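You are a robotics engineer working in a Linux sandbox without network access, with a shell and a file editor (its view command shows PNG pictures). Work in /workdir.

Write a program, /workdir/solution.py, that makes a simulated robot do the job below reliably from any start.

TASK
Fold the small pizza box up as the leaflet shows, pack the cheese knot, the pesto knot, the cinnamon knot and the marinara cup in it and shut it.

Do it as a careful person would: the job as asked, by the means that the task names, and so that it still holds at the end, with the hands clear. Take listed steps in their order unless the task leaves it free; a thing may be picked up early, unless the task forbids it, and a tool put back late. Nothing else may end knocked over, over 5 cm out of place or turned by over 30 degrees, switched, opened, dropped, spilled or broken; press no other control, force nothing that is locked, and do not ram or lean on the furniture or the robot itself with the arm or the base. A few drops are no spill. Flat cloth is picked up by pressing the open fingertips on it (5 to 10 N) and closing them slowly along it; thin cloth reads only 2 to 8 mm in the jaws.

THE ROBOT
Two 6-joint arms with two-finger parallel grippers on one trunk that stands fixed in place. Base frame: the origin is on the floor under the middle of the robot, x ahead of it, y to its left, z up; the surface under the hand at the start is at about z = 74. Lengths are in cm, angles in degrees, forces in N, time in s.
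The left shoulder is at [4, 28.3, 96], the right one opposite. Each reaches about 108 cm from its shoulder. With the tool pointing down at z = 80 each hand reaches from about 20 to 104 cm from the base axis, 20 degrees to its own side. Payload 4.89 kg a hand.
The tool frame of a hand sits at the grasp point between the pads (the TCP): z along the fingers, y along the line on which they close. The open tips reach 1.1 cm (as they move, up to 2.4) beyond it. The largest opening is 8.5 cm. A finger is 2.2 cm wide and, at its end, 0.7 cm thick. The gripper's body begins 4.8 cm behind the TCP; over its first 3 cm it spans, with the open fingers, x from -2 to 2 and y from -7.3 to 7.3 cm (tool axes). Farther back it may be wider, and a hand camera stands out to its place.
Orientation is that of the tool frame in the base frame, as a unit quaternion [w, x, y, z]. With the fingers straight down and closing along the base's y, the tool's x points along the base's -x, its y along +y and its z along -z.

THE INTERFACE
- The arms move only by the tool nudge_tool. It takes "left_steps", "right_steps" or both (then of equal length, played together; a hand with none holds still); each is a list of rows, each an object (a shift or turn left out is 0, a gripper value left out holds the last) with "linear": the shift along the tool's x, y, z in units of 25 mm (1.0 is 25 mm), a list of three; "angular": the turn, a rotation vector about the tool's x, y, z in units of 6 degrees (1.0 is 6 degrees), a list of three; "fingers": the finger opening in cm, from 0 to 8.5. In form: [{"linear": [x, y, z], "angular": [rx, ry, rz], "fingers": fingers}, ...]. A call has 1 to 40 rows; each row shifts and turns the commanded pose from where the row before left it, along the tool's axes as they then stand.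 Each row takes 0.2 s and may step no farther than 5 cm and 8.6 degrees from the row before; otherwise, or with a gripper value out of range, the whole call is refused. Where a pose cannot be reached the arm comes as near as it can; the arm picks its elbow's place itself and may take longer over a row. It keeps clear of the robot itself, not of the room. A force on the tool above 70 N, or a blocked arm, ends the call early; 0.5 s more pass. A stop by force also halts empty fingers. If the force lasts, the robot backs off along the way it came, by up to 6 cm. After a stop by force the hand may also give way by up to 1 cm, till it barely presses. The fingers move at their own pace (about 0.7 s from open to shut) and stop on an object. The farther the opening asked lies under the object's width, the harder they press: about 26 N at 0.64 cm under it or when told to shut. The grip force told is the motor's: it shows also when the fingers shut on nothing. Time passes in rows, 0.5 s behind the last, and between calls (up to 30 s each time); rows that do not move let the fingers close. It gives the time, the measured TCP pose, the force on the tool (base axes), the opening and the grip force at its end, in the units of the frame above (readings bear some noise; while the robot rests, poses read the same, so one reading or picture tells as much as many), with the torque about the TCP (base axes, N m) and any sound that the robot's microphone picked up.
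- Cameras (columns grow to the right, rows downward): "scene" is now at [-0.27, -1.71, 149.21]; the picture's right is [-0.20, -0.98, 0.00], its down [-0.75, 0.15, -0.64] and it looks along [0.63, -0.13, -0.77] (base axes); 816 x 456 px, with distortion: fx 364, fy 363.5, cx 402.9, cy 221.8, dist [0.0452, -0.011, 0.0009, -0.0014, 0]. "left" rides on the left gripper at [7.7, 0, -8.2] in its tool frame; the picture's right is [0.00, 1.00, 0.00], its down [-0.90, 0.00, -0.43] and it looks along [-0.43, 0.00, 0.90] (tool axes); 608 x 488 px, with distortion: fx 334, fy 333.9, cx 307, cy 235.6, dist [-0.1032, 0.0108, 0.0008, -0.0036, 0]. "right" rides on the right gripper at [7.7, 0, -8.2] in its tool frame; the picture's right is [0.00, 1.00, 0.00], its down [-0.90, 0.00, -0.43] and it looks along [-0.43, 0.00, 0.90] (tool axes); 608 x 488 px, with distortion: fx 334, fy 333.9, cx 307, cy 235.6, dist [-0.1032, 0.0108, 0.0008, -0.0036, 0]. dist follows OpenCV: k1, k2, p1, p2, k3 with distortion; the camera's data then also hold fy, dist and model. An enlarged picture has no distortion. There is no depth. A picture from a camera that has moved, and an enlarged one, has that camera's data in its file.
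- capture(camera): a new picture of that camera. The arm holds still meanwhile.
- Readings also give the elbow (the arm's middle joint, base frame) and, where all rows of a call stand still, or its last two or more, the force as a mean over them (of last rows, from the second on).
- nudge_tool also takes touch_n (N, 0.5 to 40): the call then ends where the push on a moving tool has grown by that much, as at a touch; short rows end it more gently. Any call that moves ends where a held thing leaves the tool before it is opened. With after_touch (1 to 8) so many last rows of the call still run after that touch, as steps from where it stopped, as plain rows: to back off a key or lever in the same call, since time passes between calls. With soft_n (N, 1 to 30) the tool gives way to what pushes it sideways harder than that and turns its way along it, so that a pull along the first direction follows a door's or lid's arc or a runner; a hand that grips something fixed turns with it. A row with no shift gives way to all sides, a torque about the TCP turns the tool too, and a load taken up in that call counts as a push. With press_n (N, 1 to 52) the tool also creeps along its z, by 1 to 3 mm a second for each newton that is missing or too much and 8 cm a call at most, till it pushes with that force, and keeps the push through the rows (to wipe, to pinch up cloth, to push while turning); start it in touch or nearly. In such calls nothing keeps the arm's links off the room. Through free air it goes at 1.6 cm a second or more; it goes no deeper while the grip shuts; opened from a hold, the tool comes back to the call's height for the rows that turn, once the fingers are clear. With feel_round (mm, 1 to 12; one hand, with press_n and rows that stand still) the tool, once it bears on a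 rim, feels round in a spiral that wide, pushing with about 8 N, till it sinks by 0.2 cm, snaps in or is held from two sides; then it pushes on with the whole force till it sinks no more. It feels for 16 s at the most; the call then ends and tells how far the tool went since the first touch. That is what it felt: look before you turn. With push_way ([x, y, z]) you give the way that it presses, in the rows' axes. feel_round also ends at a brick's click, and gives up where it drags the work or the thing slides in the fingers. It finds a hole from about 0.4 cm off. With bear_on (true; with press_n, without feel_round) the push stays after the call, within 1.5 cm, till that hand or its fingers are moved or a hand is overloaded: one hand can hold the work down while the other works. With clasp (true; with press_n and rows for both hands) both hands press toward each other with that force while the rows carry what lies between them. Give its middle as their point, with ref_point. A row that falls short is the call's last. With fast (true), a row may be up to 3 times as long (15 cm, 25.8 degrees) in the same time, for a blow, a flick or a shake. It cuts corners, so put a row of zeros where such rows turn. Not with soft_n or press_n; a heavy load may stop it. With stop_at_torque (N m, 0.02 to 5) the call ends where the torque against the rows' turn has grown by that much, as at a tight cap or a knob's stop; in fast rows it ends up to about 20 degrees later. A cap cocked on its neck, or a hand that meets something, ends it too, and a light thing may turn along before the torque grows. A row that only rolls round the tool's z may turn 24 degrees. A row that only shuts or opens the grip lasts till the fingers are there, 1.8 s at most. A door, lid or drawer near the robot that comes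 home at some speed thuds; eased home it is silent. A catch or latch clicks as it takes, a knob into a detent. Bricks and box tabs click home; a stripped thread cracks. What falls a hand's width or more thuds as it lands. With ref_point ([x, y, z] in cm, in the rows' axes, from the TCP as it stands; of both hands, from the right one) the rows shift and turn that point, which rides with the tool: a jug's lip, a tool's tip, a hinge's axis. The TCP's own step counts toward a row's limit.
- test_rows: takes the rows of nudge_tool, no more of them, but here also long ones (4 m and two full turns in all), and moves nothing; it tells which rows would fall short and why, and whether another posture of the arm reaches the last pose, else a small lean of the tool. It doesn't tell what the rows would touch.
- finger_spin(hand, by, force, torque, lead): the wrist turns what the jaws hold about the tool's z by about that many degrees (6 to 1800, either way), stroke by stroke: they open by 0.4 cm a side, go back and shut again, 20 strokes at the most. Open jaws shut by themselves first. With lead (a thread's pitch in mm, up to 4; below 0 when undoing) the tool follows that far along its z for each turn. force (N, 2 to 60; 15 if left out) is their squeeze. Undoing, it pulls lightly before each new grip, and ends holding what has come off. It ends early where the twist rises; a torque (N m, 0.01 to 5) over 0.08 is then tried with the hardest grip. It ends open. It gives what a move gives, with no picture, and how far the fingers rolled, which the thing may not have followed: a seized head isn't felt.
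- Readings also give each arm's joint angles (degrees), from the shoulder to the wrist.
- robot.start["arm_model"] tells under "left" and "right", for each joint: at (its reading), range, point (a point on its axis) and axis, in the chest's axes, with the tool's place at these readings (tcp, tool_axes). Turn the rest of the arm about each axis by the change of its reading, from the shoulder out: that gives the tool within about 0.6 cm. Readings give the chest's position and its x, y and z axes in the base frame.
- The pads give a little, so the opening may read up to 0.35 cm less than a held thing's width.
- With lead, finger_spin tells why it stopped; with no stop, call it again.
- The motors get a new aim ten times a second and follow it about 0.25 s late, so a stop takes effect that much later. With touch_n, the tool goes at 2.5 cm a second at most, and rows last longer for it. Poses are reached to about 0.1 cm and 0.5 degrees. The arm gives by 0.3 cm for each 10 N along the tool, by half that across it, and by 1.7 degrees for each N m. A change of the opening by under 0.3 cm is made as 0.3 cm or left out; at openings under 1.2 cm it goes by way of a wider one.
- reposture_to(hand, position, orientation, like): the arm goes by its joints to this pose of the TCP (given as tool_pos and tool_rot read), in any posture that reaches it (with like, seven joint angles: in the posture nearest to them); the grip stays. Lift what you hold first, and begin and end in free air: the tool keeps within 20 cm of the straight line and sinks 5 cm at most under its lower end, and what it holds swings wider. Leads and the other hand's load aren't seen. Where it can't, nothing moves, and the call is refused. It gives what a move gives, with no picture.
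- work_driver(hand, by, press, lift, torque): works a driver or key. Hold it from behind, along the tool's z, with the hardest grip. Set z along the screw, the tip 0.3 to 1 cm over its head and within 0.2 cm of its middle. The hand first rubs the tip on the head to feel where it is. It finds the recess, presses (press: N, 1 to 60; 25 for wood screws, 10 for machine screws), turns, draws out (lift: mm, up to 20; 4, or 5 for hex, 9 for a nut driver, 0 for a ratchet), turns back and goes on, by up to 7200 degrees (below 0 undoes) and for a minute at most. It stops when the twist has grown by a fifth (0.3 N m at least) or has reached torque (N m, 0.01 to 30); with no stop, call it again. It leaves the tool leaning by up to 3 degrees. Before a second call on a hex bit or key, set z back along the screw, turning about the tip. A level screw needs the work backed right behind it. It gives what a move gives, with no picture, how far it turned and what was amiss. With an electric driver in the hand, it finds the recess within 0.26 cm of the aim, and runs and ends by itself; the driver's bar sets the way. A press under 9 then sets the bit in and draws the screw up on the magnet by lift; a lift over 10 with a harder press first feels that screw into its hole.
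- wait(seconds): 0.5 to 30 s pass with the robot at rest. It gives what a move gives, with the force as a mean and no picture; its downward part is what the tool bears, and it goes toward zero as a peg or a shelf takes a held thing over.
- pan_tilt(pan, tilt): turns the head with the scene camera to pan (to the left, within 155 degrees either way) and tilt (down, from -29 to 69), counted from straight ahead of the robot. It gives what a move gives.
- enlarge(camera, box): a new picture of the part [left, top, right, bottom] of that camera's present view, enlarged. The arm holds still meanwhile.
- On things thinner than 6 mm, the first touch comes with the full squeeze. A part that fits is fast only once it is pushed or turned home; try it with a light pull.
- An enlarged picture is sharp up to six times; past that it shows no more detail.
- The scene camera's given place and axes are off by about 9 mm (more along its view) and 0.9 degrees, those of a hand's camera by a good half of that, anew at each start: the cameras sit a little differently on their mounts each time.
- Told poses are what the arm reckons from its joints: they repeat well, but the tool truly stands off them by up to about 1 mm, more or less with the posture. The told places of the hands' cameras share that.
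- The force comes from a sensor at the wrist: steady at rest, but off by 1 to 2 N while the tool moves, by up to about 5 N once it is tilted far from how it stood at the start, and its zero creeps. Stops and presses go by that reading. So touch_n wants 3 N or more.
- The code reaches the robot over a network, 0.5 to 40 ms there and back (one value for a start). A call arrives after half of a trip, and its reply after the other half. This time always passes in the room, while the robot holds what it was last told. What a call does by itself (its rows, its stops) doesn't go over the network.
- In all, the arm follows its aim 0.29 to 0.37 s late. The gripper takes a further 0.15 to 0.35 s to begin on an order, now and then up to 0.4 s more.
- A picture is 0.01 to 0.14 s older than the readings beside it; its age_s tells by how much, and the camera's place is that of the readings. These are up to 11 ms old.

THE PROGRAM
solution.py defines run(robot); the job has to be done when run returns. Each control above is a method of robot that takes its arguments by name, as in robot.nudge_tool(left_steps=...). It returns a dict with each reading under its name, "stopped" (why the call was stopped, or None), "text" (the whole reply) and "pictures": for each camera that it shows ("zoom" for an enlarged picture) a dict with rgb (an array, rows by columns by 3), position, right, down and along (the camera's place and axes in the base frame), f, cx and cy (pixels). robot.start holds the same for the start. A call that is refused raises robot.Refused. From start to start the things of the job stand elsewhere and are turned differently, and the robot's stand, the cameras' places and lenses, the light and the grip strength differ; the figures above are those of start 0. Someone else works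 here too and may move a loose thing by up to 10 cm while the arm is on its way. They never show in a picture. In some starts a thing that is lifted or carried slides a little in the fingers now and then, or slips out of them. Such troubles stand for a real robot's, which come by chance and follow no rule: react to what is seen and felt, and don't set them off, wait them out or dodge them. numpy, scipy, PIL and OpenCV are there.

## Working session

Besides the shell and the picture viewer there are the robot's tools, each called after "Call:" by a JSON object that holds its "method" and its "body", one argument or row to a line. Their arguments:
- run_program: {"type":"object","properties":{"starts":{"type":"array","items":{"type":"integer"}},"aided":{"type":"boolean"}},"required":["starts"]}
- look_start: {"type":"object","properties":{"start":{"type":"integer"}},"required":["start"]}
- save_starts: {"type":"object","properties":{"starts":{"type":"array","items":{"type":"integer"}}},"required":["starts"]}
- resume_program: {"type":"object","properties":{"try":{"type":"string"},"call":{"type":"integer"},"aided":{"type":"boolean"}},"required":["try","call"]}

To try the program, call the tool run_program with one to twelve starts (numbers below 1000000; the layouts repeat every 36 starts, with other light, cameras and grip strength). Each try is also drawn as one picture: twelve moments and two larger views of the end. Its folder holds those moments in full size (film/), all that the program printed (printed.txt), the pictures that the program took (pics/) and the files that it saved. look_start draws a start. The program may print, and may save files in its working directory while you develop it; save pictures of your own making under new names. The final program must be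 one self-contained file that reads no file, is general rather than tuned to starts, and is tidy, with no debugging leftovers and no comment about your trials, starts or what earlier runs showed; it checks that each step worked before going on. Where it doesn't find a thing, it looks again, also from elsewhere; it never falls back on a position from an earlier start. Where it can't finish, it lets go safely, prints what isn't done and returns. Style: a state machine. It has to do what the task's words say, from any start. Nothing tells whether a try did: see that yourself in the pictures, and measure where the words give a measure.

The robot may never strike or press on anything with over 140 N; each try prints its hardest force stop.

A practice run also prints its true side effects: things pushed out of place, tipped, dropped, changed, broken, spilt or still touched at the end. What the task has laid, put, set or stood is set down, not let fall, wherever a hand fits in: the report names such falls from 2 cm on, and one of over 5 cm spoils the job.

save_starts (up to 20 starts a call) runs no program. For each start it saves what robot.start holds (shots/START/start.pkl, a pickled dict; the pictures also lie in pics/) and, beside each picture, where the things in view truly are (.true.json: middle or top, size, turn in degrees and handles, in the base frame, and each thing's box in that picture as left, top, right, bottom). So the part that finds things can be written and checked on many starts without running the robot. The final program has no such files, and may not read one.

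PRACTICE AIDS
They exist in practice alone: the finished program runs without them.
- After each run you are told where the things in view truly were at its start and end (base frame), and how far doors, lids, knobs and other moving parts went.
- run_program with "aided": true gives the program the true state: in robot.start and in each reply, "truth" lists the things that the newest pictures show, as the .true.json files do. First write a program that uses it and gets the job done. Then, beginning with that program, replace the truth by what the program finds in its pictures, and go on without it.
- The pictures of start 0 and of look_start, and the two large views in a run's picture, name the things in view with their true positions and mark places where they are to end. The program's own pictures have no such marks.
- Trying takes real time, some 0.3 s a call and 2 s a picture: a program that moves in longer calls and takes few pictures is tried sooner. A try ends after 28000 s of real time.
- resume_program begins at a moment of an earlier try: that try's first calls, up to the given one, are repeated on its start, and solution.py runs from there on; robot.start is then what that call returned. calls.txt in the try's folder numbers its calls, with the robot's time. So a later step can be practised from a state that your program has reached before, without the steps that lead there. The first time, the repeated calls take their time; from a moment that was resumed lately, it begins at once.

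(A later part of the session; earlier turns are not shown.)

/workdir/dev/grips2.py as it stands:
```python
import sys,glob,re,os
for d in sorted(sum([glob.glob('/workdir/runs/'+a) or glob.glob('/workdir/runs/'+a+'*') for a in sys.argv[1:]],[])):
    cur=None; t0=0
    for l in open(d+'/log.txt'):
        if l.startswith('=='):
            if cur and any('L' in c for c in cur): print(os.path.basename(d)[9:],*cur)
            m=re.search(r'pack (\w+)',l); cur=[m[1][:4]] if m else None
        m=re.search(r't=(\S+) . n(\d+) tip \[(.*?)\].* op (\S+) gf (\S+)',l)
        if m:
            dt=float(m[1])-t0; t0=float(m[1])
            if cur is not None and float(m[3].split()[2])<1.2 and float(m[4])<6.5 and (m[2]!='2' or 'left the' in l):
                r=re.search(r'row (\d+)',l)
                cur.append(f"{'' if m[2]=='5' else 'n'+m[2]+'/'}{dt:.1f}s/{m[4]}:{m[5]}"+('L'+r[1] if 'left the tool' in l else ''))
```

```bash
cd /workdir && cat src/e_plan.py
```

```text
# ---------------------------------------------------------------------------------- planning

SIDES = ('right side', 'left side')
EARS = ('right front ear', 'left front ear', 'right back ear', 'left back ear')
FRONT = ('front wall', 'wall top', 'inner wall')
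WINGS = ('right wing', 'left wing')
CREASED = dict(zip(FRONT, (50, 56, 27)))
WALLED = dict.fromkeys(SIDES + EARS + FRONT, 90)
FOLDED = {**WALLED, **dict.fromkeys(WINGS, 92), 'flap': 68}
OVERFOLD = {**dict.fromkeys(SIDES + EARS, 166), **dict.fromkeys(WINGS, 161), 'flap': 124}
BULKY = [6, 7, 9, 10, 12, 16, 19, 21, 24]
HOVER = 12.0
SLOTS = A([(3.4, 3.6), (-3.4, 3.6), (3.4, -3.2), (-3.4, -3.2)])

Stance = namedtuple('Stance', 'margin worker work hold')
Reach = namedtuple('Reach', 'margin hand first then lean')


def hovering(tip, R=down(0)):
    """Where a fingertip waits before it comes down along its own axis."""
    return tip + R[:, 2] / R[2, 2] * max(HOVER - tip[2], 5)


def width(name):
    """How far a panel reaches out from its crease."""
    panel = BLANK[name]
    return ((panel.outline - panel.hinge) @ heading(panel.out)).max()


def rate_poses(room, hand, p, R, opening=0):
    """The margin that each row of tool poses leaves an arm, and the arm's shape at each pose."""
    q, slack = ARMS[hand].solve(p, R)
    margin = np.where(abs(np.diff(q[..., 5])).max(-1, initial=0) > 180, -9, slack.min(-1))
    balls = np.zeros(p.shape[:-1] + (len(RADII), 3))
    reached = margin > 0
    if reached.any():
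        balls[reached] = ARMS[hand].balls(q[reached], opening)
        margin[reached] = np.minimum(margin[reached], room.clearance(balls[reached]).min(-1))
    return margin, balls


class Ways:
    """Several ways for one hand to do its part, each a row of (fingertip, orientation)."""

    def __init__(self, ways, costs=None, opening=0):
        self.ways, self.opening = ways, opening
        self.costs = np.zeros(len(ways)) if costs is None else A(costs)
        self.R = A([[R for _, R in way] for way in ways])
        self.tips = A([[tip for tip, _ in way] for way in ways], float)
        self.p = self.tips - self.R[..., 2] * TIP

    def rate(self, room, hand, box):
        return rate_poses(room, hand, box.world(self.p), box.axes @ self.R, self.opening)


def holds(points, states):
    """Ways to press a closed, leaning hand on one of the points, clear of the box in all states."""
    ways, costs = [], []
    for point, lean, toward, spin in product(points, (20, 30, 42, 54), range(0, 360, 30), (180, 0)):
        R = down(toward + spin, lean, toward)
        tip = A([*point, CARD + 1.1 * sin(lean)])
        ways.append([(tip, R), (hovering(tip, R), R)])
        costs.append(0.03 * lean + 1.5 * (lean > 45) + 0.1 * norm(A(point) - points[0]))
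    found = Ways(ways)
    balls = hand_balls(found.p[:, 0], found.R[:, 0])[:, 2:] + UP * TABLE
    gap = np.min([Box(folds=state).distance(balls) for state in states] + [balls[..., 2] - TABLE], 0)
    gap = (gap - HAND_BALLS[2:, 3]).min(1)
    keep = np.flatnonzero(gap > 0.6)
    return Ways([ways[k] for k in keep], [costs[k] + max(0, 1.5 - gap[k]) for k in keep])


class Task:
    """A step for two hands: one works while the other holds the box down.

    `support` lists (x, y, depth): points that have to lie so far inside the table's edge.
    """

    def __init__(self, name, state, work, hold, support):
        self.name, self.work, self.hold, self.support = name, work, hold, A(support, float)
        self.outline = Box(folds=state).outline()

    def margin(self, room, box):
        return self.stance(room, box).margin

    def stance(self, room, box):
        """The best choice of hands and ways with the box where it is."""
        best = Stance(-9, None, None, None)
        room_left = (room.lookup(box.world(self.support * (1, 1, 0)))[0] - self.support[:, 2]).min()
        room_left = min(room_left, room.lookup(box.world(self.outline))[1:].min() + 0.5, 3)
        top = -np.inf
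        for hand in HANDS if room_left > 0 else ():
            work, working = self.work.rate(room, hand, box)
            if work.max() <= 0:
                continue
            hold, holding = self.hold.rate(room, OTHER[hand], box)
            hold = np.minimum(hold, room.lookup(box.world(self.hold.tips[:, 0]))[0] - 3)
            ways, usable = np.flatnonzero(work > 0), np.flatnonzero(hold > 0)
            if not len(usable):
                continue
            margins = np.minimum(np.minimum(work[ways, None], hold[usable]), room_left)
            costs = self.work.costs[ways, None] + self.hold.costs[usable]
            margins = np.minimum(margins, ball_gap(working[ways, None, -1], holding[usable, 0], BULKY) - 1)
            for k in np.argsort(-worth(margins, costs), axis=None)[:16]:
                i, j = np.unravel_index(k, margins.shape)
                if worth(margins[i, j], costs[i, j]) <= top:
                    break
                poses, holder = working[ways[i]], holding[usable[j]]
                margin = min(margins[i, j], ball_gap(poses, holder[0]).min() - 1,
                             ball_gap(poses[[0, -1]], holder[1]).min() - 1)
                if worth(margin, costs[i, j]) > top:
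                    top = worth(margin, costs[i, j])
                    best = Stance(margin, hand, self.work.ways[ways[i]], self.hold.ways[usable[j]])
        return best


def worth(margin, cost):
    return margin + 2 * np.minimum(margin, 1.5) - 0.5 * cost


def over_path(name, top, shift):
    """A fingertip's way from a panel's free edge up and over its crease, drifting along the crease."""
    panel, reach, path = BLANK[name], width(name), []
    for fold in np.linspace(10, top, 26):
        if fold < 90:
            early = max(0, 1 - fold / 57)
            out, up = reach * cos(fold) - 0.8 * early, max(0.1, reach * sin(fold) - 1.2 + 0.6 * early)
        else:
            out, up = (reach - 1.2) * cos(fold), (reach - 1.2) * sin(fold) + CARD / 2 * (1 - cos(fold))
        path.append(panel.hinge * (1, 1, 0) + heading(panel.out) * (out + CARD / 2 * sin(fold) + 1.1)
                    + heading(panel.out + 90) * shift + UP * up)
    return path


def flap_task(name, state, done, points, shifts):
    """Folding up a panel that lies flat on the table."""
    panel, top = BLANK[name], OVERFOLD[name]
    start, ways = panel.hinge * (1, 1, 0) + heading(panel.out) * (width(name) + 2), []
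    for shift in shifts:
        over = over_path(name, top, shift)
        ways += [[(tip, down(panel.out + spin)) for tip in (hovering(start), start, over[12], over[-1])]
                 for spin in (0, 180)]
    work = Ways(ways, np.repeat(np.abs(shifts), 2) * 0.1)
    hold = holds(points, [done, {**done, name: top}])
    return Task(name, state, work, hold, [(*start[:2], 2), (*points[0], 4), (0, 3, 6)])


def ear_path(name, R, top):
    """A fingertip's sweep round an ear's upright crease."""
    sx, sy = np.sign(BLANK[name].hinge[:2])
    path = []
    for fold in np.r_[-50, np.linspace(-30, top, 19)]:
        along, behind = A([-sx * sin(fold), sy * cos(fold), 0]), A([sx * cos(fold), sy * sin(fold), 0])
        finger = CARD / 2 + 1.1 * abs(R[:, 0] @ behind) + 0.7 * abs(R[:, 1] @ behind)
        path.append(A([sx * 9.15, sy * 9.35, 2.2]) + 3.8 * along + behind * (finger + max(0, -fold) / 23))
    return path


def side_push(name, R):
    """A fingertip's way that sets the side wall next to an ear upright again."""
    sx, sy = np.sign(BLANK[name].hinge[:2])
    finger = 1.1 * abs(R[0, 0]) + 0.7 * abs(R[0, 1])
    return [A([sx * (x + finger), sy * y, 4.1]) for x, y in ((11, 12), (11, 6.5), (8.95, 6.5), (10.5, 6.5))]


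def ear_task(name):
    ways = []
    for yaw in (0, 90, 180, 270):
        path = ear_path(name, down(yaw), OVERFOLD[name])
        ways.append([(tip, down(yaw)) for tip in [hovering(path[0])] + path[::6] + [hovering(path[8])]])
    state, (sx, sy) = dict.fromkeys(SIDES, 90), np.sign(BLANK[name].hinge[:2])
    points = [(0, -sy), (-3 * sx, -4 * sy), (0, 6 - 18 * sy), (-4 * sx, 27), (-4 * sx, -18)]
    hold = holds(points, [{**state, **dict.fromkeys(EARS, fold)} for fold in (0, 95)])
    return Task(name, state, Ways(ways), hold, [(0, 0, 7), (0, 6, 4), (0, -5, 4)])


def front_path(R, lean):
    """A fingertip's way that stands the front wall up and bends its inner wall over.

    On the way the hand comes to lean away from the box by `lean`.
    """
    path = []
    for fold in range(6, 91, 4):
        early = max(0, 1 - fold / 69)
        path.append(A([0, -10.75 - 10.5 * cos(fold) - CARD / 2 * sin(fold) + 0.8 * early,
                       min(8.2, 10.5 * sin(fold) - 2.3 + 1.3 * early)]))
    for tilt in range(10, 91, 10):
        crease = A([0, -9.65 + 0.75 * sin(tilt / 2), 5.2 + 0.75 * cos(tilt / 2)])
        path.append(crease + rot(X, -tilt) @ (0, -CARD / 2, 3.3) - 1.1 * cos(tilt) * Y)
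    path += list(np.linspace((0, -5.9, 5.2), (0, -6.9, 3.9), 6))
    leans = np.interp(range(len(path)), [8, 22], [0, lean])
    return [(tip + UP * 1.1 * sin(each), rot(X, each) @ R) for tip, each in zip(path, leans)]


def wall_pinch(lean, y, z):
    """Tip, tilt and opening with one finger on the front wall's top edge and one's end at y, z."""
    tilt, inner = rot(X, -lean), A([0, y, z])
    opening = (inner - (0, -9.8, 5.35)) @ tilt[:, 1]
    return inner - tilt[:, 1] * opening / 2 - tilt[:, 2] * (TIP - tip_length(opening)), tilt, opening


def crease_task():
    ways = [[((0, -22, HOVER), R), ((0, -22, 0), R), *front_path(R, lean)[12::8]]
            for lean in (0, 18) for R in (down(90), down(270))]
    state = dict.fromkeys(SIDES + EARS, 93)
    hold = holds([(0, 6), (0, 4), (0, 8)], [state])
    return Task('front wall', state, Ways(ways, [0, 0, 1, 1]), hold, [(0, -22, 2), (0, -5, 6)])


def roll_task():
    poses = (((0, -20, HOVER), 20), ((0, -20, 3.5), 20), ((0, -8, 5), 20),
             ((0, -8.5, 2.6), 0), ((0, -9.2, HOVER), 0), ((0, -9.5, 2), -30))
    ways = Ways([[(tip, rot(X, tilt) @ down(yaw)) for tip, tilt in poses] for yaw in (0, 180)], opening=3)
    state = {**dict.fromkeys(SIDES + EARS, 93), **CREASED}
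    hold = holds([(0, 6), (0, 12), (0, 18), (0, 24)], [state])
    return Task('inner wall', state, ways, hold, [(0, -10, 2), (0, -5, 6)])


def lid_point(wall, lid, along=18.35):
    """A point on the lid's middle line, for folds of the back wall and of the lid."""
    return A([0, 9.65 + 5.1 * cos(wall) + along * cos(wall + lid),
              CARD / 2 + 5.1 * sin(wall) + along * sin(wall + lid)])


def lid_arc(swing):
    """Where an upright fingertip stands behind the lid's edge to swing it up so far."""
    edge = lid_point(swing, 0)
    return edge + 1.25 * Y - UP * min(edge[2] - 0.5, np.interp(swing, [10, 45, 90], [3.5, 2.8, 3.8]))


def lid_push(swing):
    """Where the fingertip bears on the lid once the back wall stands and the lid swings on."""
    lean = np.interp(swing, [90, 130], [0, 20])
    touch = lid_point(90, swing - 90, np.interp(swing, [100, 145], [15.5, 8.5]))
    off = CARD / 2 + 1.1 * abs(sin(swing + lean))
    return touch + off * A([0, sin(swing), -cos(swing)]), down(90, lean, 90)


def flap_grip(swing, yaw):
    """Where the fingers hold the lid's flap while they lift the lid so far."""
    tilt = rot(X, 0.62 * swing)
    return lid_point(0.62 * swing, 0.38 * swing) + 1.8 * tilt[:, 2], tilt @ down(yaw)


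BEHIND_LID = A([0, 36.2, 0.6])
BACK_PUSH = down(90, 35, 90)
TUCK = down(-90, 25, -90)
ON_TABLE = [(x, y, 0) for x in (-9, 9) for y in (-9.5, 9.5)]


def lift_task():
    ways = [[(hovering(tip), R), *(flap_grip(swing, yaw) for swing in (0, 20, 35, 50, 65))]
            for yaw in (0, 180) for tip, R in [flap_grip(0, yaw)]]
    hold = holds([(0, -1), (0, 2)], [FOLDED, {**FOLDED, 'back wall': 40, 'lid': 25}])
    return Task('lift', FOLDED, Ways(ways, opening=4), hold, [(0, 0, 7), (0, 14, 2)])


def raise_task():
    way = [(tip, down(90)) for tip in (BEHIND_LID + 18 * UP, BEHIND_LID, lid_arc(45), lid_arc(90))]
    way += [(tip, BACK_PUSH) for tip in ((0, 13.9, 18), (0, 10.6, 4.5), (0, 24, 12), (0, 26, 22))]
    hold = holds([(0, -1), (0, -3)], [FOLDED, {**FOLDED, 'back wall': 60, 'lid': 40},
                                                 {**FOLDED, 'back wall': 90, 'lid': 10}])
    return Task('raise', FOLDED, Ways([way]), hold, [(0, 0, 7), (0, 9, 2)])


def shut_task():
    way = [(tip, down(90)) for tip in (BEHIND_LID + 22 * UP, BEHIND_LID, lid_arc(45), lid_arc(90))]
    way += [lid_push(swing) for swing in (128, 150, 180)]
    hold = Ways([[(A([0, -9.3, 6.0]), TUCK), (A([0, -16, 14.0]), TUCK)]])
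    return Task('shut', {**FOLDED, 'back wall': 25, 'lid': 5}, Ways([way]), hold, ON_TABLE)


def carry_path(box, source, target):
    """Where a carried thing's underside goes: low over the table and just over the box's wall."""
    line = np.linspace(source, target, 2 + int(norm(target - source) / 2))
    heights = np.arange(4.0, 26, 0.5)
    rim = A([(2.6 * cos(a), 2.6 * sin(a), z) for a in range(0, 360, 45) for z in (0, 1.5, 3)])
    points = np.dstack(np.broadcast_arrays(line[:, :1], line[:, 1:], TABLE + heights))
    clear = box.distance(points[:, :, None] + rim).min(2) > 1.0
    clear &= box.distance(points + 10 * UP) > 6.5
    lowest = heights[np.where(clear.all(1), 0, np.minimum(len(heights) - clear[:, ::-1].argmin(1), len(heights) - 1))]
    return np.c_[line, TABLE + ndimage.maximum_filter1d(lowest, 3)]


def gripping(foot, yaw, lean, back=0):
    """The tool's place and turn as it holds a thing that stands at `foot`, or so far back from there."""
    R = down(yaw) @ rot(Y, lean)
    return foot + 1.35 * UP - (1.3 + back) * R[:, 2], R


class Packing:
    """The step that puts one thing into its slot; `places` tells where all the things are."""

    def __init__(self, name, slot, places):
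        self.name, self.slot, self.places = name, slot, places

    def yaws(self, room, box):
        """The turns of the hand at which the open fingers come down clear of everything else."""
        place = self.places[self.name]
        others = A([other for name, other in self.places.items() if name != self.name])
        yaws = azimuth(others[norm(others - place).argmin()] - place) + np.arange(0, 360, 22.5)
        fingers = A([hand_balls(A([*place, TABLE + 3]), down(yaw), 7)[:8] for yaw in yaws])
        gaps = np.min([norm(fingers[:, :2, None, :2] - others).min((1, 2)) - 3.6,
                       abs(room.lookup(fingers[:, :2])[2] + 1).min(1) + 0.3,
                       (box.distance(fingers) - RADII[:8]).min(1)], 0)
        return yaws[gaps > min(gaps.max(), 2) - 0.3]

    def reach(self, room, box):
        """The best hand with its turns for taking the thing and setting it down, upright if it can be."""
        place, target = A([*self.places[self.name], TABLE]), box.world([*self.slot, 0])
        pairs = A([(yaw, yaw + wrap(box.pose[2] + 45 + 90 * k - yaw))
                   for yaw in self.yaws(room, box) for k in range(4)])
        pairs = pairs[abs(pairs[:, 1] - pairs[:, 0]) <= 70]
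        stations = ((0, 0, 10), (0, 6, 0), (0.5, 6, 0), (1, 10, 0), (1, 0, 0))
        best = Reach(-9, None, None, None, None)
        for lean in (0, 15, -15, 30, -30):
            poses = [[gripping(place + share * (target - place) + height * UP, first + share * (then - first), lean, back)
                      for share, height, back in stations] for first, then in pairs]
            p, R = (A([[pose[k] for pose in row] for row in poses]) for k in (0, 1))
            for hand in HANDS:
                margin, balls = rate_poses(room, hand, p, R, 6)
                if margin.max() > 0:
                    margin = np.minimum(margin, (box.distance(balls) - RADII)[..., 4:].min((1, 2)) + 1)
                    margin = np.minimum(margin, 3 - abs(lean) / 20) - abs(pairs[:, 1] - pairs[:, 0]) / 500
                    if margin.max() > best.margin:
                        best = Reach(margin.max(), hand, *pairs[margin.argmax()], lean)
            if best.margin > 1.3 or any(self.stands_near(arm) for arm in ARMS.values()):
                break
        return best

    def stands_near(self, arm):
        return arm.solve(A([*self.places[self.name], TABLE + 13]), down(180))[1] > 2

    def margin(self, room, box):
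        if box.folds['back wall'] < 5:
            box = box.folded({**FOLDED, 'back wall': 30, 'lid': 12})
        line = np.linspace([*self.places[self.name], TABLE + 10], box.world([*self.slot, 10]), 20)
        margin = min(room.lookup(box.world(ON_TABLE))[0].min(),
                     box.distance(line).min() - 2, box.distance(line + 6 * UP).min() - 6)
        return min(margin, self.reach(room, box).margin) if margin > 0 else margin


def make_tasks(places):
    """All steps in their order, as groups whose members may come in any order."""
    sides = [flap_task(name, {}, dict.fromkeys(SIDES, 90), [(-2.5 * sx, y) for y in (0, -3, 3)], (0, -5, 5))
             for name, sx in zip(SIDES, (1, -1))]
    wings = [flap_task(name, WALLED, FOLDED, [(-3 * sx, y) for y in (25.5, 22, 29)], (0, -3.5, 3.5))
             for name, sx in zip(WINGS, (1, -1))]
    flap = flap_task('flap', {**FOLDED, 'flap': 0}, FOLDED, [(0, 22), (0, 19)], (0, -4, 4))
    return [sides, [ear_task(name) for name in EARS], [crease_task()], [roll_task()], wings + [flap],
            [lift_task()], [raise_task()], *([Packing(name, slot, places)] for name, slot in zip(THINGS, SLOTS)), [shut_task()]]


class Moves:
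    """The poses to which the box can be slid, with the cheapest way to each."""

    def __init__(self, room, box, turning):
        steps = [np.arange(-24, 25) * 3.0, np.arange(-33, 34) * 3.0, np.arange(36 if turning else 1) * 10.0]
        poses = box.pose + np.stack(np.meshgrid(*steps, indexing='ij'), -1)
        here = np.ravel_multi_index((24, 33, 0), poses.shape[:3])
        self.poses = poses.reshape(-1, 3)
        outline = box.outline()
        hull = outline[cv2.convexHull(outline[:, :2].astype(np.float32), returnPoints=False)[:, 0]]
        outline = np.concatenate([np.linspace(a, b, 2 + int(norm(b - a) / 3))[1:]
                                  for a, b in zip(hull, np.roll(hull, 1, 0))])
        free = np.full((len(self.poses), 4), -9.0)
        near = room.lookup(self.poses)[0] > 4
        near &= np.min([norm(self.poses[:, :2] - arm.base[:2]) for arm in ARMS.values()], 0) < 92
        near[here] = True
        for yaw in np.unique(self.poses[:, 2]):
            pick = np.flatnonzero(near & (self.poses[:, 2] == yaw))
            points = self.poses[pick, None] * (1, 1, 0) + np.r_[[(0, 5, 0)], outline] @ rot(UP, yaw).T
            inside, tall, low = room.lookup(points)
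            trunk = np.maximum(points[..., 0] - 16, abs(points[..., 1]) - 54)
            free[pick] = np.c_[inside[:, 0] - 5, tall.min(1), low.min(1), trunk.min(1)]
        usable = (free >= np.minimum(1.5, free[here] - 0.1)).all(1).reshape(poses.shape[:3])
        free = free.min(1)
        index = np.arange(usable.size).reshape(usable.shape)
        links = []
        for step in A(list(np.ndindex(3, 3, 3 if turning else 1))) - (1, 1, turning):
            both = usable & np.roll(usable, step, (0, 1, 2))
            ends = index[both], np.roll(index, step, (0, 1, 2))[both]
            links.append((*ends, norm(step * (3, 3, 2.5)) * (1 + np.maximum(0, 3 - free[ends[1]])) + 1e-3))
        starts, ends, costs = (np.concatenate(each) for each in zip(*links))
        self.costs, self.before = dijkstra(sparse.csr_matrix((costs, (starts, ends)), (usable.size,) * 2),
                                           indices=here, return_predecessors=True)
        self.coarse = (np.indices(usable.shape).sum(0) % 2 == 0) & (index % usable.shape[2] % 2 == 0)
        self.coarse = (self.coarse & (np.indices(usable.shape)[0] % 2 == 0)).ravel()

    def best(self, box, demands):
        """The way to the nearest pose that suits the first demand and as many next ones as may be."""
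        reachable = np.flatnonzero(np.isfinite(self.costs))
        reachable = reachable[np.argsort(self.costs[reachable])]
        for nodes in (reachable[self.coarse[reachable]], reachable[~self.coarse[reachable]]):
            margins = A([demands[0](box.at(self.poses[node])) for node in nodes])
            if (margins > 1.5).any():
                break
        if not (margins > 0.7).any():
            return None
        keep = margins >= min(1.5, margins.max())
        nodes, margins = nodes[keep][:150], margins[keep][:150]
        for demand in demands[1:]:
            more = np.minimum(margins, [demand(box.at(self.poses[node])) for node in nodes])
            if not (more > 1.2).any():
                break
            nodes, margins = nodes[more > 1.2], more[more > 1.2]
        path = [nodes[(self.costs[nodes] - 12 * margins).argmin()]]
        while self.before[path[-1]] >= 0:
            path.append(self.before[path[-1]])
        path = self.poses[path[::-1]]
        path[:, 2] = np.unwrap(path[:, 2], period=360)
        return path


def sliding_grips(box):
    """Where a hand may take the box to slide it, as (fingertip, orientation, cost)."""
    walls = [(A([9.15 * sx, y, 3]), 90, X) for name, sx in zip(SIDES, (1, -1)) if box.folds[name] > 70
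             for y in (0, -3)]
    walls += [(A([x, -9.25, 3]), 0, Y) for x in (0, -3, 3) if box.folds['inner wall'] > 70]
    if walls:
        return [(tip, rot(across, lean) @ down(yaw + spin), abs(lean) / 20 + abs(tip[:2]).min() / 10)
                for tip, yaw, across in walls for spin in (0, 180) for lean in (0, -25, 25)]
    return [(A([0, 6, CARD + 1.1 * sin(lean)]), down(toward + 180, lean, toward), lean / 20)
            for lean in (0, 20, 40) for toward in range(0, 360, 30)]


def plan_slides(room, box, path):
    """Hands with their tool poses along a path of box poses, those first that follow most of it."""
    axes = A([rot(UP, yaw) for yaw in path[:, 2]])
    origins = np.c_[path[:, :2], np.full(len(path), TABLE)]
    plans = []
    for tip, R, cost in sliding_grips(box):
        p, turned = origins + axes @ (tip - R[:, 2] * TIP), axes @ R
        if (box.distance(hand_balls(p[0], turned[0], 3)) - HAND_BALLS[:, 3])[4:].min() < 0.5:
            continue
        for hand in HANDS:
            margin, _ = rate_poses(room, hand, np.stack([p, p - 10 * turned[..., 2]], 1),
                                   np.stack([turned] * 2, 1), 3)
            roll = ARMS[hand].solve(p, turned)[0][:, 5]
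            fine = (margin > 0.7) & (abs(np.diff(roll, prepend=roll[0])) < 90)
            count = np.argmin(np.r_[fine, False])
            if count > 1:
                plans.append((cost - count - min(margin[:count].min(), 3) / 3, hand, p[:count], turned[:count]))
    return [plan[1:] for plan in sorted(plans, key=lambda plan: plan[0])]
```

```bash
cd /workdir && python3 dev/grips2.py 051 | cut -c1-260; grep -n "pack cinnamon" -A 22 runs/051_start89/log.txt | cut -c1-230
```

```text
101 mari 2.3s/5.25:0.1 2.6s/5.25:0.1 2.5s/5.16:0.0 2.3s/5.19:0.6L5 n1/1.6s/5.16:3.1 1.7s/5.16:2.9
102 chee 2.0s/4.88:0.1 2.5s/4.8:0.1 2.5s/4.72:0.8 2.3s/4.64:0.2 2.5s/4.6:0.6 3.2s/4.44:0.1L5 n1/0.9s/4.48:1.2 1.7s/4.48:0.7 n4/1.9s/5.76:0.1
103 cinn 2.0s/4.91:0.0 2.0s/4.84:0.0 2.4s/4.72:0.1 2.4s/4.68:0.9 2.6s/5.5:0.5L5 n1/0.8s/4.52:0.0 2.4s/4.45:0.3 2.3s/4.41:1.2 2.4s/4.41:2.0 1.6s/4.41:2.2 n4/1.8s/5.77:0.0
74 cinn 2.1s/4.83:0.2 2.1s/4.75:0.0 2.3s/4.75:0.0 2.5s/4.64:0.1 2.7s/4.59:0.3 2.5s/4.51:3.0L5 n1/0.9s/4.51:2.3 1.7s/4.51:2.2 n4/1.9s/5.81:0.0
75 chee 2.5s/4.92:0.1 2.2s/4.8:0.0 2.6s/4.76:0.7 3.4s/4.68:0.0L5 n1/0.9s/4.68:1.5 2.5s/4.56:0.8 2.5s/4.48:1.2 1.7s/4.48:0.3 n4/1.9s/5.76:0.0
75 pest 2.5s/4.84:0.0 2.5s/4.84:0.0 2.5s/4.76:0.7 2.5s/4.68:0.0L5 n1/0.9s/4.68:0.8 2.7s/5.48:0.0L5 n1/1.6s/4.6:0.4 2.5s/4.48:0.7 1.6s/4.48:1.0 n4/1.9s/5.76:0.1
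75 mari 2.1s/5.24:0.0 2.3s/5.2:0.1 2.3s/5.16:1.3 2.7s/5.36:1.5L5 n1/1.8s/5.16:2.0 n2/0.8s/5.2:0.8L2 n1/1.7s/5.16:1.7 2.7s/5.16:17.9 1.7s/5.16:17.6 n4/2.1s/6.44:0.0
76 chee 2.2s/4.88:0.0 2.3s/4.75:0.0 2.5s/4.68:0.0 2.5s/4.68:0.0 2.4s/4.6:0.1 2.4s/4.51:0.1L5 n1/0.9s/4.56:0.5 2.9s/4.39:1.0 1.8s/4.39:1.0 n4/1.9s/5.69:0.2
76 pest 2.1s/4.8:0.0 2.3s/4.8:0.0 2.5s/4.72:0.0 2.4s/4.63:0.1 2.5s/4.6:0.1L5 n1/0.9s/4.6:1.0 2.3s/4.44:1.3 1.7s/4.44:1.3 n4/1.9s/5.71:0.1
77 cinn 2.1s/4.84:0.0 2.4s/4.84:0.1 2.2s/4.72:0.0 2.4s/4.68:1.4 2.6s/4.72:0.1L5 n1/0.8s/4.72:0.0 2.7s/4.55:0.4 2.4s/4.48:3.7 1.6s/4.48:3.0 n4/1.6s/5.83:0.0
81 pest 2.4s/4.83:0.1 2.8s/4.83:0.0 2.4s/4.77:0.5 2.4s/4.48:1.0 1.6s/4.48:1.1L5 n1/0.8s/4.48:0.8 n4/1.8s/5.76:0.1
81 cinn 2.0s/4.83:0.0 2.2s/4.8:0.2 2.2s/4.77:0.6 2.5s/4.67:1.7L5 n1/0.8s/4.67:1.1 2.4s/4.64:1.6 2.4s/4.61:4.4 1.6s/4.61:4.2 n4/1.7s/5.95:0.0
81 mari 2.0s/5.25:0.1 2.0s/5.15:0.4 2.4s/5.15:0.1 2.5s/5.63:2.1L5 n1/1.7s/5.15:3.0 n2/1.3s/5.2:2.0L2 n1/1.5s/5.15:6.8L1 n1/0.8s/5.15:2.7 1.6s/5.15:2.8
82 cinn 2.3s/4.85:0.0 2.3s/4.76:1.1 2.2s/4.73:1.4 2.4s/4.52:4.4L5 n1/0.9s/4.61:0.1 2.5s/4.56:1.1 2.7s/4.52:1.9 2.5s/4.49:2.7 1.7s/4.49:2.0 n4/1.9s/5.85:0.1
89 chee 2.0s/4.84:0.0 2.5s/4.84:0.0 2.4s/4.72:0.0 2.4s/4.63:0.3 2.5s/4.56:0.3 2.2s/4.72:1.7L5 n1/2.0s/4.49:0.5 2.4s/4.39:1.0 1.7s/4.39:0.5 n4/1.8s/5.69:0.0
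89 cinn 2.0s/4.84:0.1 2.4s/4.84:0.0 2.5s/4.72:0.1 2.2s/4.63:0.0 2.5s/4.56:1.2 2.4s/4.51:1.7 2.7s/4.68:1.6L5 n1/0.8s/4.39:0.1 2.6s/4.32:0.2 2.5s/4.28:1.0 2.4s/4.24:2.2 1.7s/4.24:1.9 n4/1.8s/5.59:0.1
95 chee 2.0s/4.88:0.0 2.4s/4.8:0.6 2.2s/4.75:0.0 2.3s/4.6:0.4L5 n1/0.8s/4.6:0.6 2.4s/4.55:1.0 1.6s/4.55:0.7 n4/1.8s/5.83:0.1
95 cinn 2.0s/4.84:0.0 2.4s/4.84:0.0 2.2s/4.75:0.5 2.5s/4.73:6.9L5 n1/0.8s/4.64:5.1 1.6s/4.64:4.8 n4/1.8s/6.01:0.0
95 mari 2.0s/5.19:0.2 2.4s/5.19:0.1 2.4s/5.17:0.5 2.6s/6.01:0.0L5 n1/1.7s/5.17:2.5 n2/1.3s/5.17:2.9L2 n1/1.4s/5.68:0.0 n2/0.5s/5.17:0.5L1 n1/1.5s/5.17:26.9
95 mari 2.2s/5.24:0.0 2.4s/5.24:0.1 2.4s/5.17:0.8 2.7s/5.96:2.0L5 n1/1.6s/5.17:3.6 1.6s/5.17:3.5
434:== [421] t=982.5 pack cinnamon knot box [ 43.13 -54.17 195.19]
435-  [423] t=985.5 r n11 tip [  1.75 -36.8   10.51] F [ 0.1  -1.17 -0.2 ] op 7.03 gf 0.1 | [  42.9  -54.2 -164. ] FW=90 WT=93 IW=86 RS=91 RFE=90 LS=90 LFE=90
436-  [425] t=990.2 r n4 tip [  1.87 -36.76   0.7 ] F [-0.24 -1.28 -0.2 ] op 7.03 gf 0.1 | [  42.9  -54.2 -164. ] FW=90 WT=93 IW=86 RS=91 RFE=90 LS=90 LFE=90
437-  [426] t=992.2 r n5 tip [  1.86 -36.76   0.7 ] F [ 0.1  -1.17 -0.3 ] op 4.84 gf 0.1 | [  42.9  -54.2 -164. ] FW=90 WT=93 IW=86 RS=91 RFE=90 LS=90 LFE=90
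438-  [427] t=994.6 r n5 tip [  1.86 -36.76   0.7 ] F [-0.02 -1.24 -0.5 ] op 4.84 gf 0.0 | [  42.9  -54.2 -164. ] FW=90 WT=93 IW=86 RS=91 RFE=90 LS=90 LFE=90
439-  [428] t=997.1 r n5 tip [  1.86 -36.76   0.7 ] F [-0.29 -1.06 -0.4 ] op 4.72 gf 0.1 | [  42.9  -54.2 -164. ] FW=90 WT=93 IW=86 RS=91 RFE=90 LS=90 LFE=90
440-  [429] t=999.3 r n5 tip [  1.86 -36.76   0.7 ] F [-0.19 -1.09 -0.3 ] op 4.63 gf 0.0 | [  42.9  -54.2 -164. ] FW=90 WT=93 IW=86 RS=91 RFE=90 LS=90 LFE=90
441-  [430] t=1001.8 r n5 tip [  1.87 -36.76   0.7 ] F [-0.19 -1.09 -0.5 ] op 4.56 gf 1.2 | [  42.9  -54.2 -164. ] FW=90 WT=93 IW=86 RS=91 RFE=90 LS=90 LFE=90
442-  [431] t=1002.8 r n2 tip [  1.87 -36.76   0.7 ] F [-0.12 -1.21 -0.1 ] op 4.56 gf 0.7 | [  42.9  -54.2 -164. ] FW=90 WT=93 IW=86 RS=91 RFE=90 LS=90 LFE=90
443-  [432] t=1003.9 r n2 tip [  1.87 -36.76   0.7 ] F [-0.1  -1.11 -0.5 ] op 4.56 gf 0.8 | [  42.9  -54.2 -164. ] FW=90 WT=93 IW=86 RS=91 RFE=90 LS=90 LFE=90
444-  [433] t=1006.3 r n5 tip [  1.87 -36.76   0.7 ] F [-0.24 -1.28 -0.1 ] op 4.51 gf 1.7 | [  42.9  -54.2 -164. ] FW=90 WT=93 IW=86 RS=91 RFE=90 LS=90 LFE=90
445-  [434] t=1007.3 r n2 tip [  1.87 -36.76   0.7 ] F [-0.26 -0.97 -0.3 ] op 4.51 gf 2.2 | [  42.9  -54.2 -164. ] FW=90 WT=93 IW=86 RS=91 RFE=90 LS=90 LFE=90
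446-  [435] t=1008.4 r n2 tip [  1.87 -36.76   0.7 ] F [-0.02 -1.24 -0.1 ] op 4.51 gf 1.6 | [  42.9  -54.2 -164. ] FW=90 WT=93 IW=86 RS=91 RFE=90 LS=90 LFE=90
447-  [436] t=1011.1 r n5 tip [  1.87 -36.75   0.74] F [-0.02 -1.24  0.1 ] op 4.68 gf 1.6 stopped in row 5 (right hand): the held thing left the tool; the commanded pose is now the measured one | [  42.9  -54.2 -164. ] FW=90 WT=93
448-  [437] t=1011.9 r n1 tip [  1.87 -36.76   0.65] F [ 0.33 -1.44 -0.1 ] op 4.39 gf 0.1 | [  42.9  -54.2 -164. ] FW=90 WT=93 IW=86 RS=91 RFE=90 LS=90 LFE=90
449-  [438] t=1014.5 r n5 tip [  1.87 -36.76   0.65] F [ 0.36 -1.34 -0.3 ] op 4.32 gf 0.2 | [  42.9  -54.2 -164. ] FW=90 WT=93 IW=86 RS=91 RFE=90 LS=90 LFE=90
450-  [439] t=1017.0 r n5 tip [  1.87 -36.76   0.65] F [ 0.33 -1.44 -0.4 ] op 4.28 gf 1.0 | [  42.9  -54.2 -164. ] FW=90 WT=93 IW=86 RS=91 RFE=90 LS=90 LFE=90
451-  [440] t=1019.4 r n5 tip [  1.87 -36.76   0.66] F [ 0.24 -1.41  0.1 ] op 4.24 gf 2.2 | [  42.9  -54.2 -164. ] FW=90 WT=93 IW=86 RS=91 RFE=90 LS=90 LFE=90
452-  [441] t=1020.5 r n2 tip [  1.87 -36.76   0.66] F [ 0.24 -1.41  0.  ] op 4.24 gf 2.2 | [  42.9  -54.2 -164. ] FW=90 WT=93 IW=86 RS=91 RFE=90 LS=90 LFE=90
453-  [442] t=1021.5 r n2 tip [  1.87 -36.76   0.66] F [ 0.26 -1.32 -0.1 ] op 4.24 gf 1.6 | [  42.9  -54.2 -164. ] FW=90 WT=93 IW=86 RS=91 RFE=90 LS=90 LFE=90
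454-  [443] t=1023.0 r n4 tip [  1.86 -36.78   4.33] F [-0.17 -0.99 -1.1 ] op 4.24 gf 2.1 | [  42.9  -54.2 -164. ] FW=90 WT=93 IW=86 RS=91 RFE=90 LS=90 LFE=90
455-  [444] t=1025.6 r n10 tip [  2.59 -21.02   4.29] F [ 0.17 -1.29 -0.8 ] op 4.24 gf 1.7 | [  42.9  -54.2 -164. ] FW=90 WT=93 IW=86 RS=91 RFE=90 RBE=92 LS=90 LFE=90 LBE=92
456-  [445] t=1028.7 r n12 tip [ 3.36 -5.23  6.83] F [ 0.33 -1.44 -0.6 ] op 4.24 gf 1.8 | [  42.9  -54.2 -164. ] FW=90 WT=93 IW=86 BW=29 RS=91 RFE=90 RBE=92 LS=90 LFE=90 LBE=92
```

```bash
cd /workdir && grep -n "shut" -A 40 runs/051_start102/log.txt | cut -c1-250 | tail -45; grep -n "flap" runs/051_start102/log.txt | cut -c1-200
```

```text
541:== [518] t=1209.3 shut shut box [  54.39  -39.8  -211.39]
542-  [520] t=1216.4 l n31 tip [  0.01 -15.93  14.07] F [-1.03 -0.04 -0.2 ] op 0.0 gf 18.5 | [ 54.4 -39.9 149. ] FW=90 WT=92 IW=88 RS=91 RW=93 RBE=95 LS=90 LFE=90 LBE=94
543-  [521] t=1219.6 r n13 tip [-0.07 36.17 22.67] F [ 0.7   0.19 -0.8 ] op 0.0 gf 19.5 | [ 54.4 -39.9 149. ] FW=90 WT=92 IW=88 LID=10 RS=91 RW=93 LS=90 LW=92 LFE=90
544- ~ [523] locate err [-0.33 -0.3  -0.91] 
545-  [524] t=1224.2 l n4 tip [ 0.1  -9.28  7.09] F [-0.46 -0.4   0.8 ] op 0.0 gf 18.9 | [ 54.4 -39.9 149. ] FW=90 WT=92 IW=88 LID=10 FLAP=80 RS=91 RBE=95 LS=90 LFE=90 LBE=94
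546-  [525] t=1226.5 l n8 tip [ 0.04 -9.31  5.34] F [-0.78 -1.78  1.6 ] op 0.0 gf 14.1 stopped in row 8 (left hand): the force on the tool changed by as much as was asked; the commanded pose now lies on the row's line, as far along as th | [ 54.4 -39
547-  [526] t=1228.6 l n7 tip [ 0.02 -9.32  5.31] F [ 2.04  0.33 11.5 ] op 0.0 gf 14.0 | [ 54.4 -39.9 148. ] FW=89 WT=92 IW=88 LID=10 FLAP=80 RS=91 RBE=95 LS=90 LFE=90 LBE=94
548-  [527] t=1238.1 r n8 tip [ 0.02 36.28  0.62] F [ 1.04  0.41 -0.4 ] op 0.0 gf 19.2 | [ 54.4 -39.9 148. ] FW=89 WT=92 IW=88 LID=10 FLAP=80 RS=91 RW=93 LS=90 LW=92 LFE=90
549-  [528] t=1244.4 r n28 tip [ 0.1  10.95 19.78] F [ 0.94  1.52 -1.3 ] op 0.0 gf 16.5 | [ 54.4 -39.9 148. ] FW=89 WT=92 IW=88 LID=18 FLAP=80 RS=91 RW=93 LS=90 LW=92 LFE=90
550-  [529] t=1247.4 r n12 tip [ 0.07  3.4  14.49] F [-0.42  1.62  0.4 ] op 0.0 gf 14.3 | [ 54.4 -39.9 148. ] FW=89 WT=92 IW=88 LID=39 FLAP=80 RS=91 RW=93 LS=90 LW=92 LFE=90
551-  [530] t=1248.9 l n4 tip [  0.02 -13.41   7.08] F [-0.35  0.37 -0.8 ] op 0.0 gf 18.5 | [ 54.4 -39.9 148. ] FW=90 WT=92 IW=88 BW=91 LID=39 FLAP=80 RW=93 LW=92 LFE=90 LBE=94
552-  [531] t=1251.6 r n10 tip [0.03 1.6  7.77] F [0.22 2.49 0.6 ] op 0.0 gf 14.2 | [ 54.4 -39.9 148. ] FW=90 WT=92 IW=88 BW=91 LID=74 FLAP=80 RW=93 LS=90 LW=92 LFE=90
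553-  [532] t=1253.9 l n8 tip [ 0.04 -8.62  7.48] F [-0.84 -2.05 -0.3 ] op 0.0 gf 14.2 | [ 54.4 -39.9 148. ] FW=90 WT=92 IW=88 BW=90 LID=74 FLAP=112 RW=93 LS=90 LW=92 LFE=90
554-  [533] t=1255.3 l n4 tip [ 0.08 -9.26  5.96] F [-0.42 -1.79  0.4 ] op 0.0 gf 14.0 | [ 54.4 -39.9 148. ] FW=90 WT=92 IW=88 BW=90 LID=81 FLAP=105 RW=93 LS=90 LW=92 LFE=90
555-  [533] t=1255.3 r n4 tip [0.02 1.42 6.87] F [0.41 2.37 3.  ] op 0.0 gf 14.2 | [ 54.4 -39.9 148. ] FW=90 WT=92 IW=88 BW=90 LID=81 FLAP=105 RW=93 LS=90 LW=92 LFE=90
556-  [534] t=1256.8 l n4 tip [  0.09 -16.99  13.52] F [-0.71 -0.56 -0.7 ] op 0.0 gf 18.1 | [ 54.4 -39.9 148. ] WT=92 BW=91 LID=82 FLAP=96 RS=91 RW=93 RBE=95 LS=90 LW=92 LBE=94
557-  [535] t=1259.3 r n9 tip [0.01 1.24 5.46] F [ 2.02  1.49 12.5 ] op 0.0 gf 14.5 | [ 54.4 -39.9 148. ] WT=92 BW=91 LID=92 FLAP=89 RS=91 RW=93 RBE=95 LS=90 LW=92 LBE=94
558-  [536] t=1261.2 r n6 tip [0.09 1.57 7.54] F [-0.63  1.02 -1.1 ] op 0.0 gf 19.3 | [ 54.4 -39.9 148. ] WT=92 BW=87 LID=88 FLAP=90 RS=91 RW=93 RBE=91 LS=90 LW=92 LBE=90
559-  [537] t=1263.2 r n7 tip [ 0.1   6.09 20.07] F [ 0.11  0.77 -1.4 ] op 0.0 gf 19.5 | [ 54.4 -39.9 148. ] FW=90 WT=92 IW=88 BW=87 LID=88 FLAP=90 RBE=91 LW=92 LFE=90 LBE=90
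560-  [538] t=1264.9 l n5 tip [  0.1  -20.32  20.47] F [ 0.26 -0.42  0.1 ] op 0.0 gf 18.1 | [ 54.4 -39.9 148. ] WT=92 BW=87 LID=88 FLAP=90 RS=91 RW=93 RBE=91 LS=90 LW=92 LBE=90
561-  [539] t=1268.5 r n14 tip [ 4.19  0.05 25.68] F [ 1.59  1.23 -1.6 ] op 8.48 gf 0.0 | [ 54.4 -39.9 148. ] FW=90 WT=92 IW=88 LID=88 FLAP=90 RS=91 RW=93 RBE=91 LW=92 LFE=90
562- ~ [540] inspect err [-0.12 -0.12  0.4 ] BW 86/87 LID 87/88
563: ~ judge shut ok
564-== END t=1268.5 calls 540 cpu 24 [ 54.4 -39.9 148. ] FW=90 WT=92 IW=88 LID=88 FLAP=90 RS=91 RW=93 RBE=91 LW=92 LFE=90
271:== [264] t=634.6 fold_panel flap box [  37.31  -75.92 -363.16]
295: ~ judge flap NOT OK
296:== [288] t=693.2 fold_panel flap box [  37.11  -76.42 -363.18]
311:== [300] t=721.5 fold_panel flap box [  49.43  -67.25 -362.57]
329: ~ judge flap ok
```

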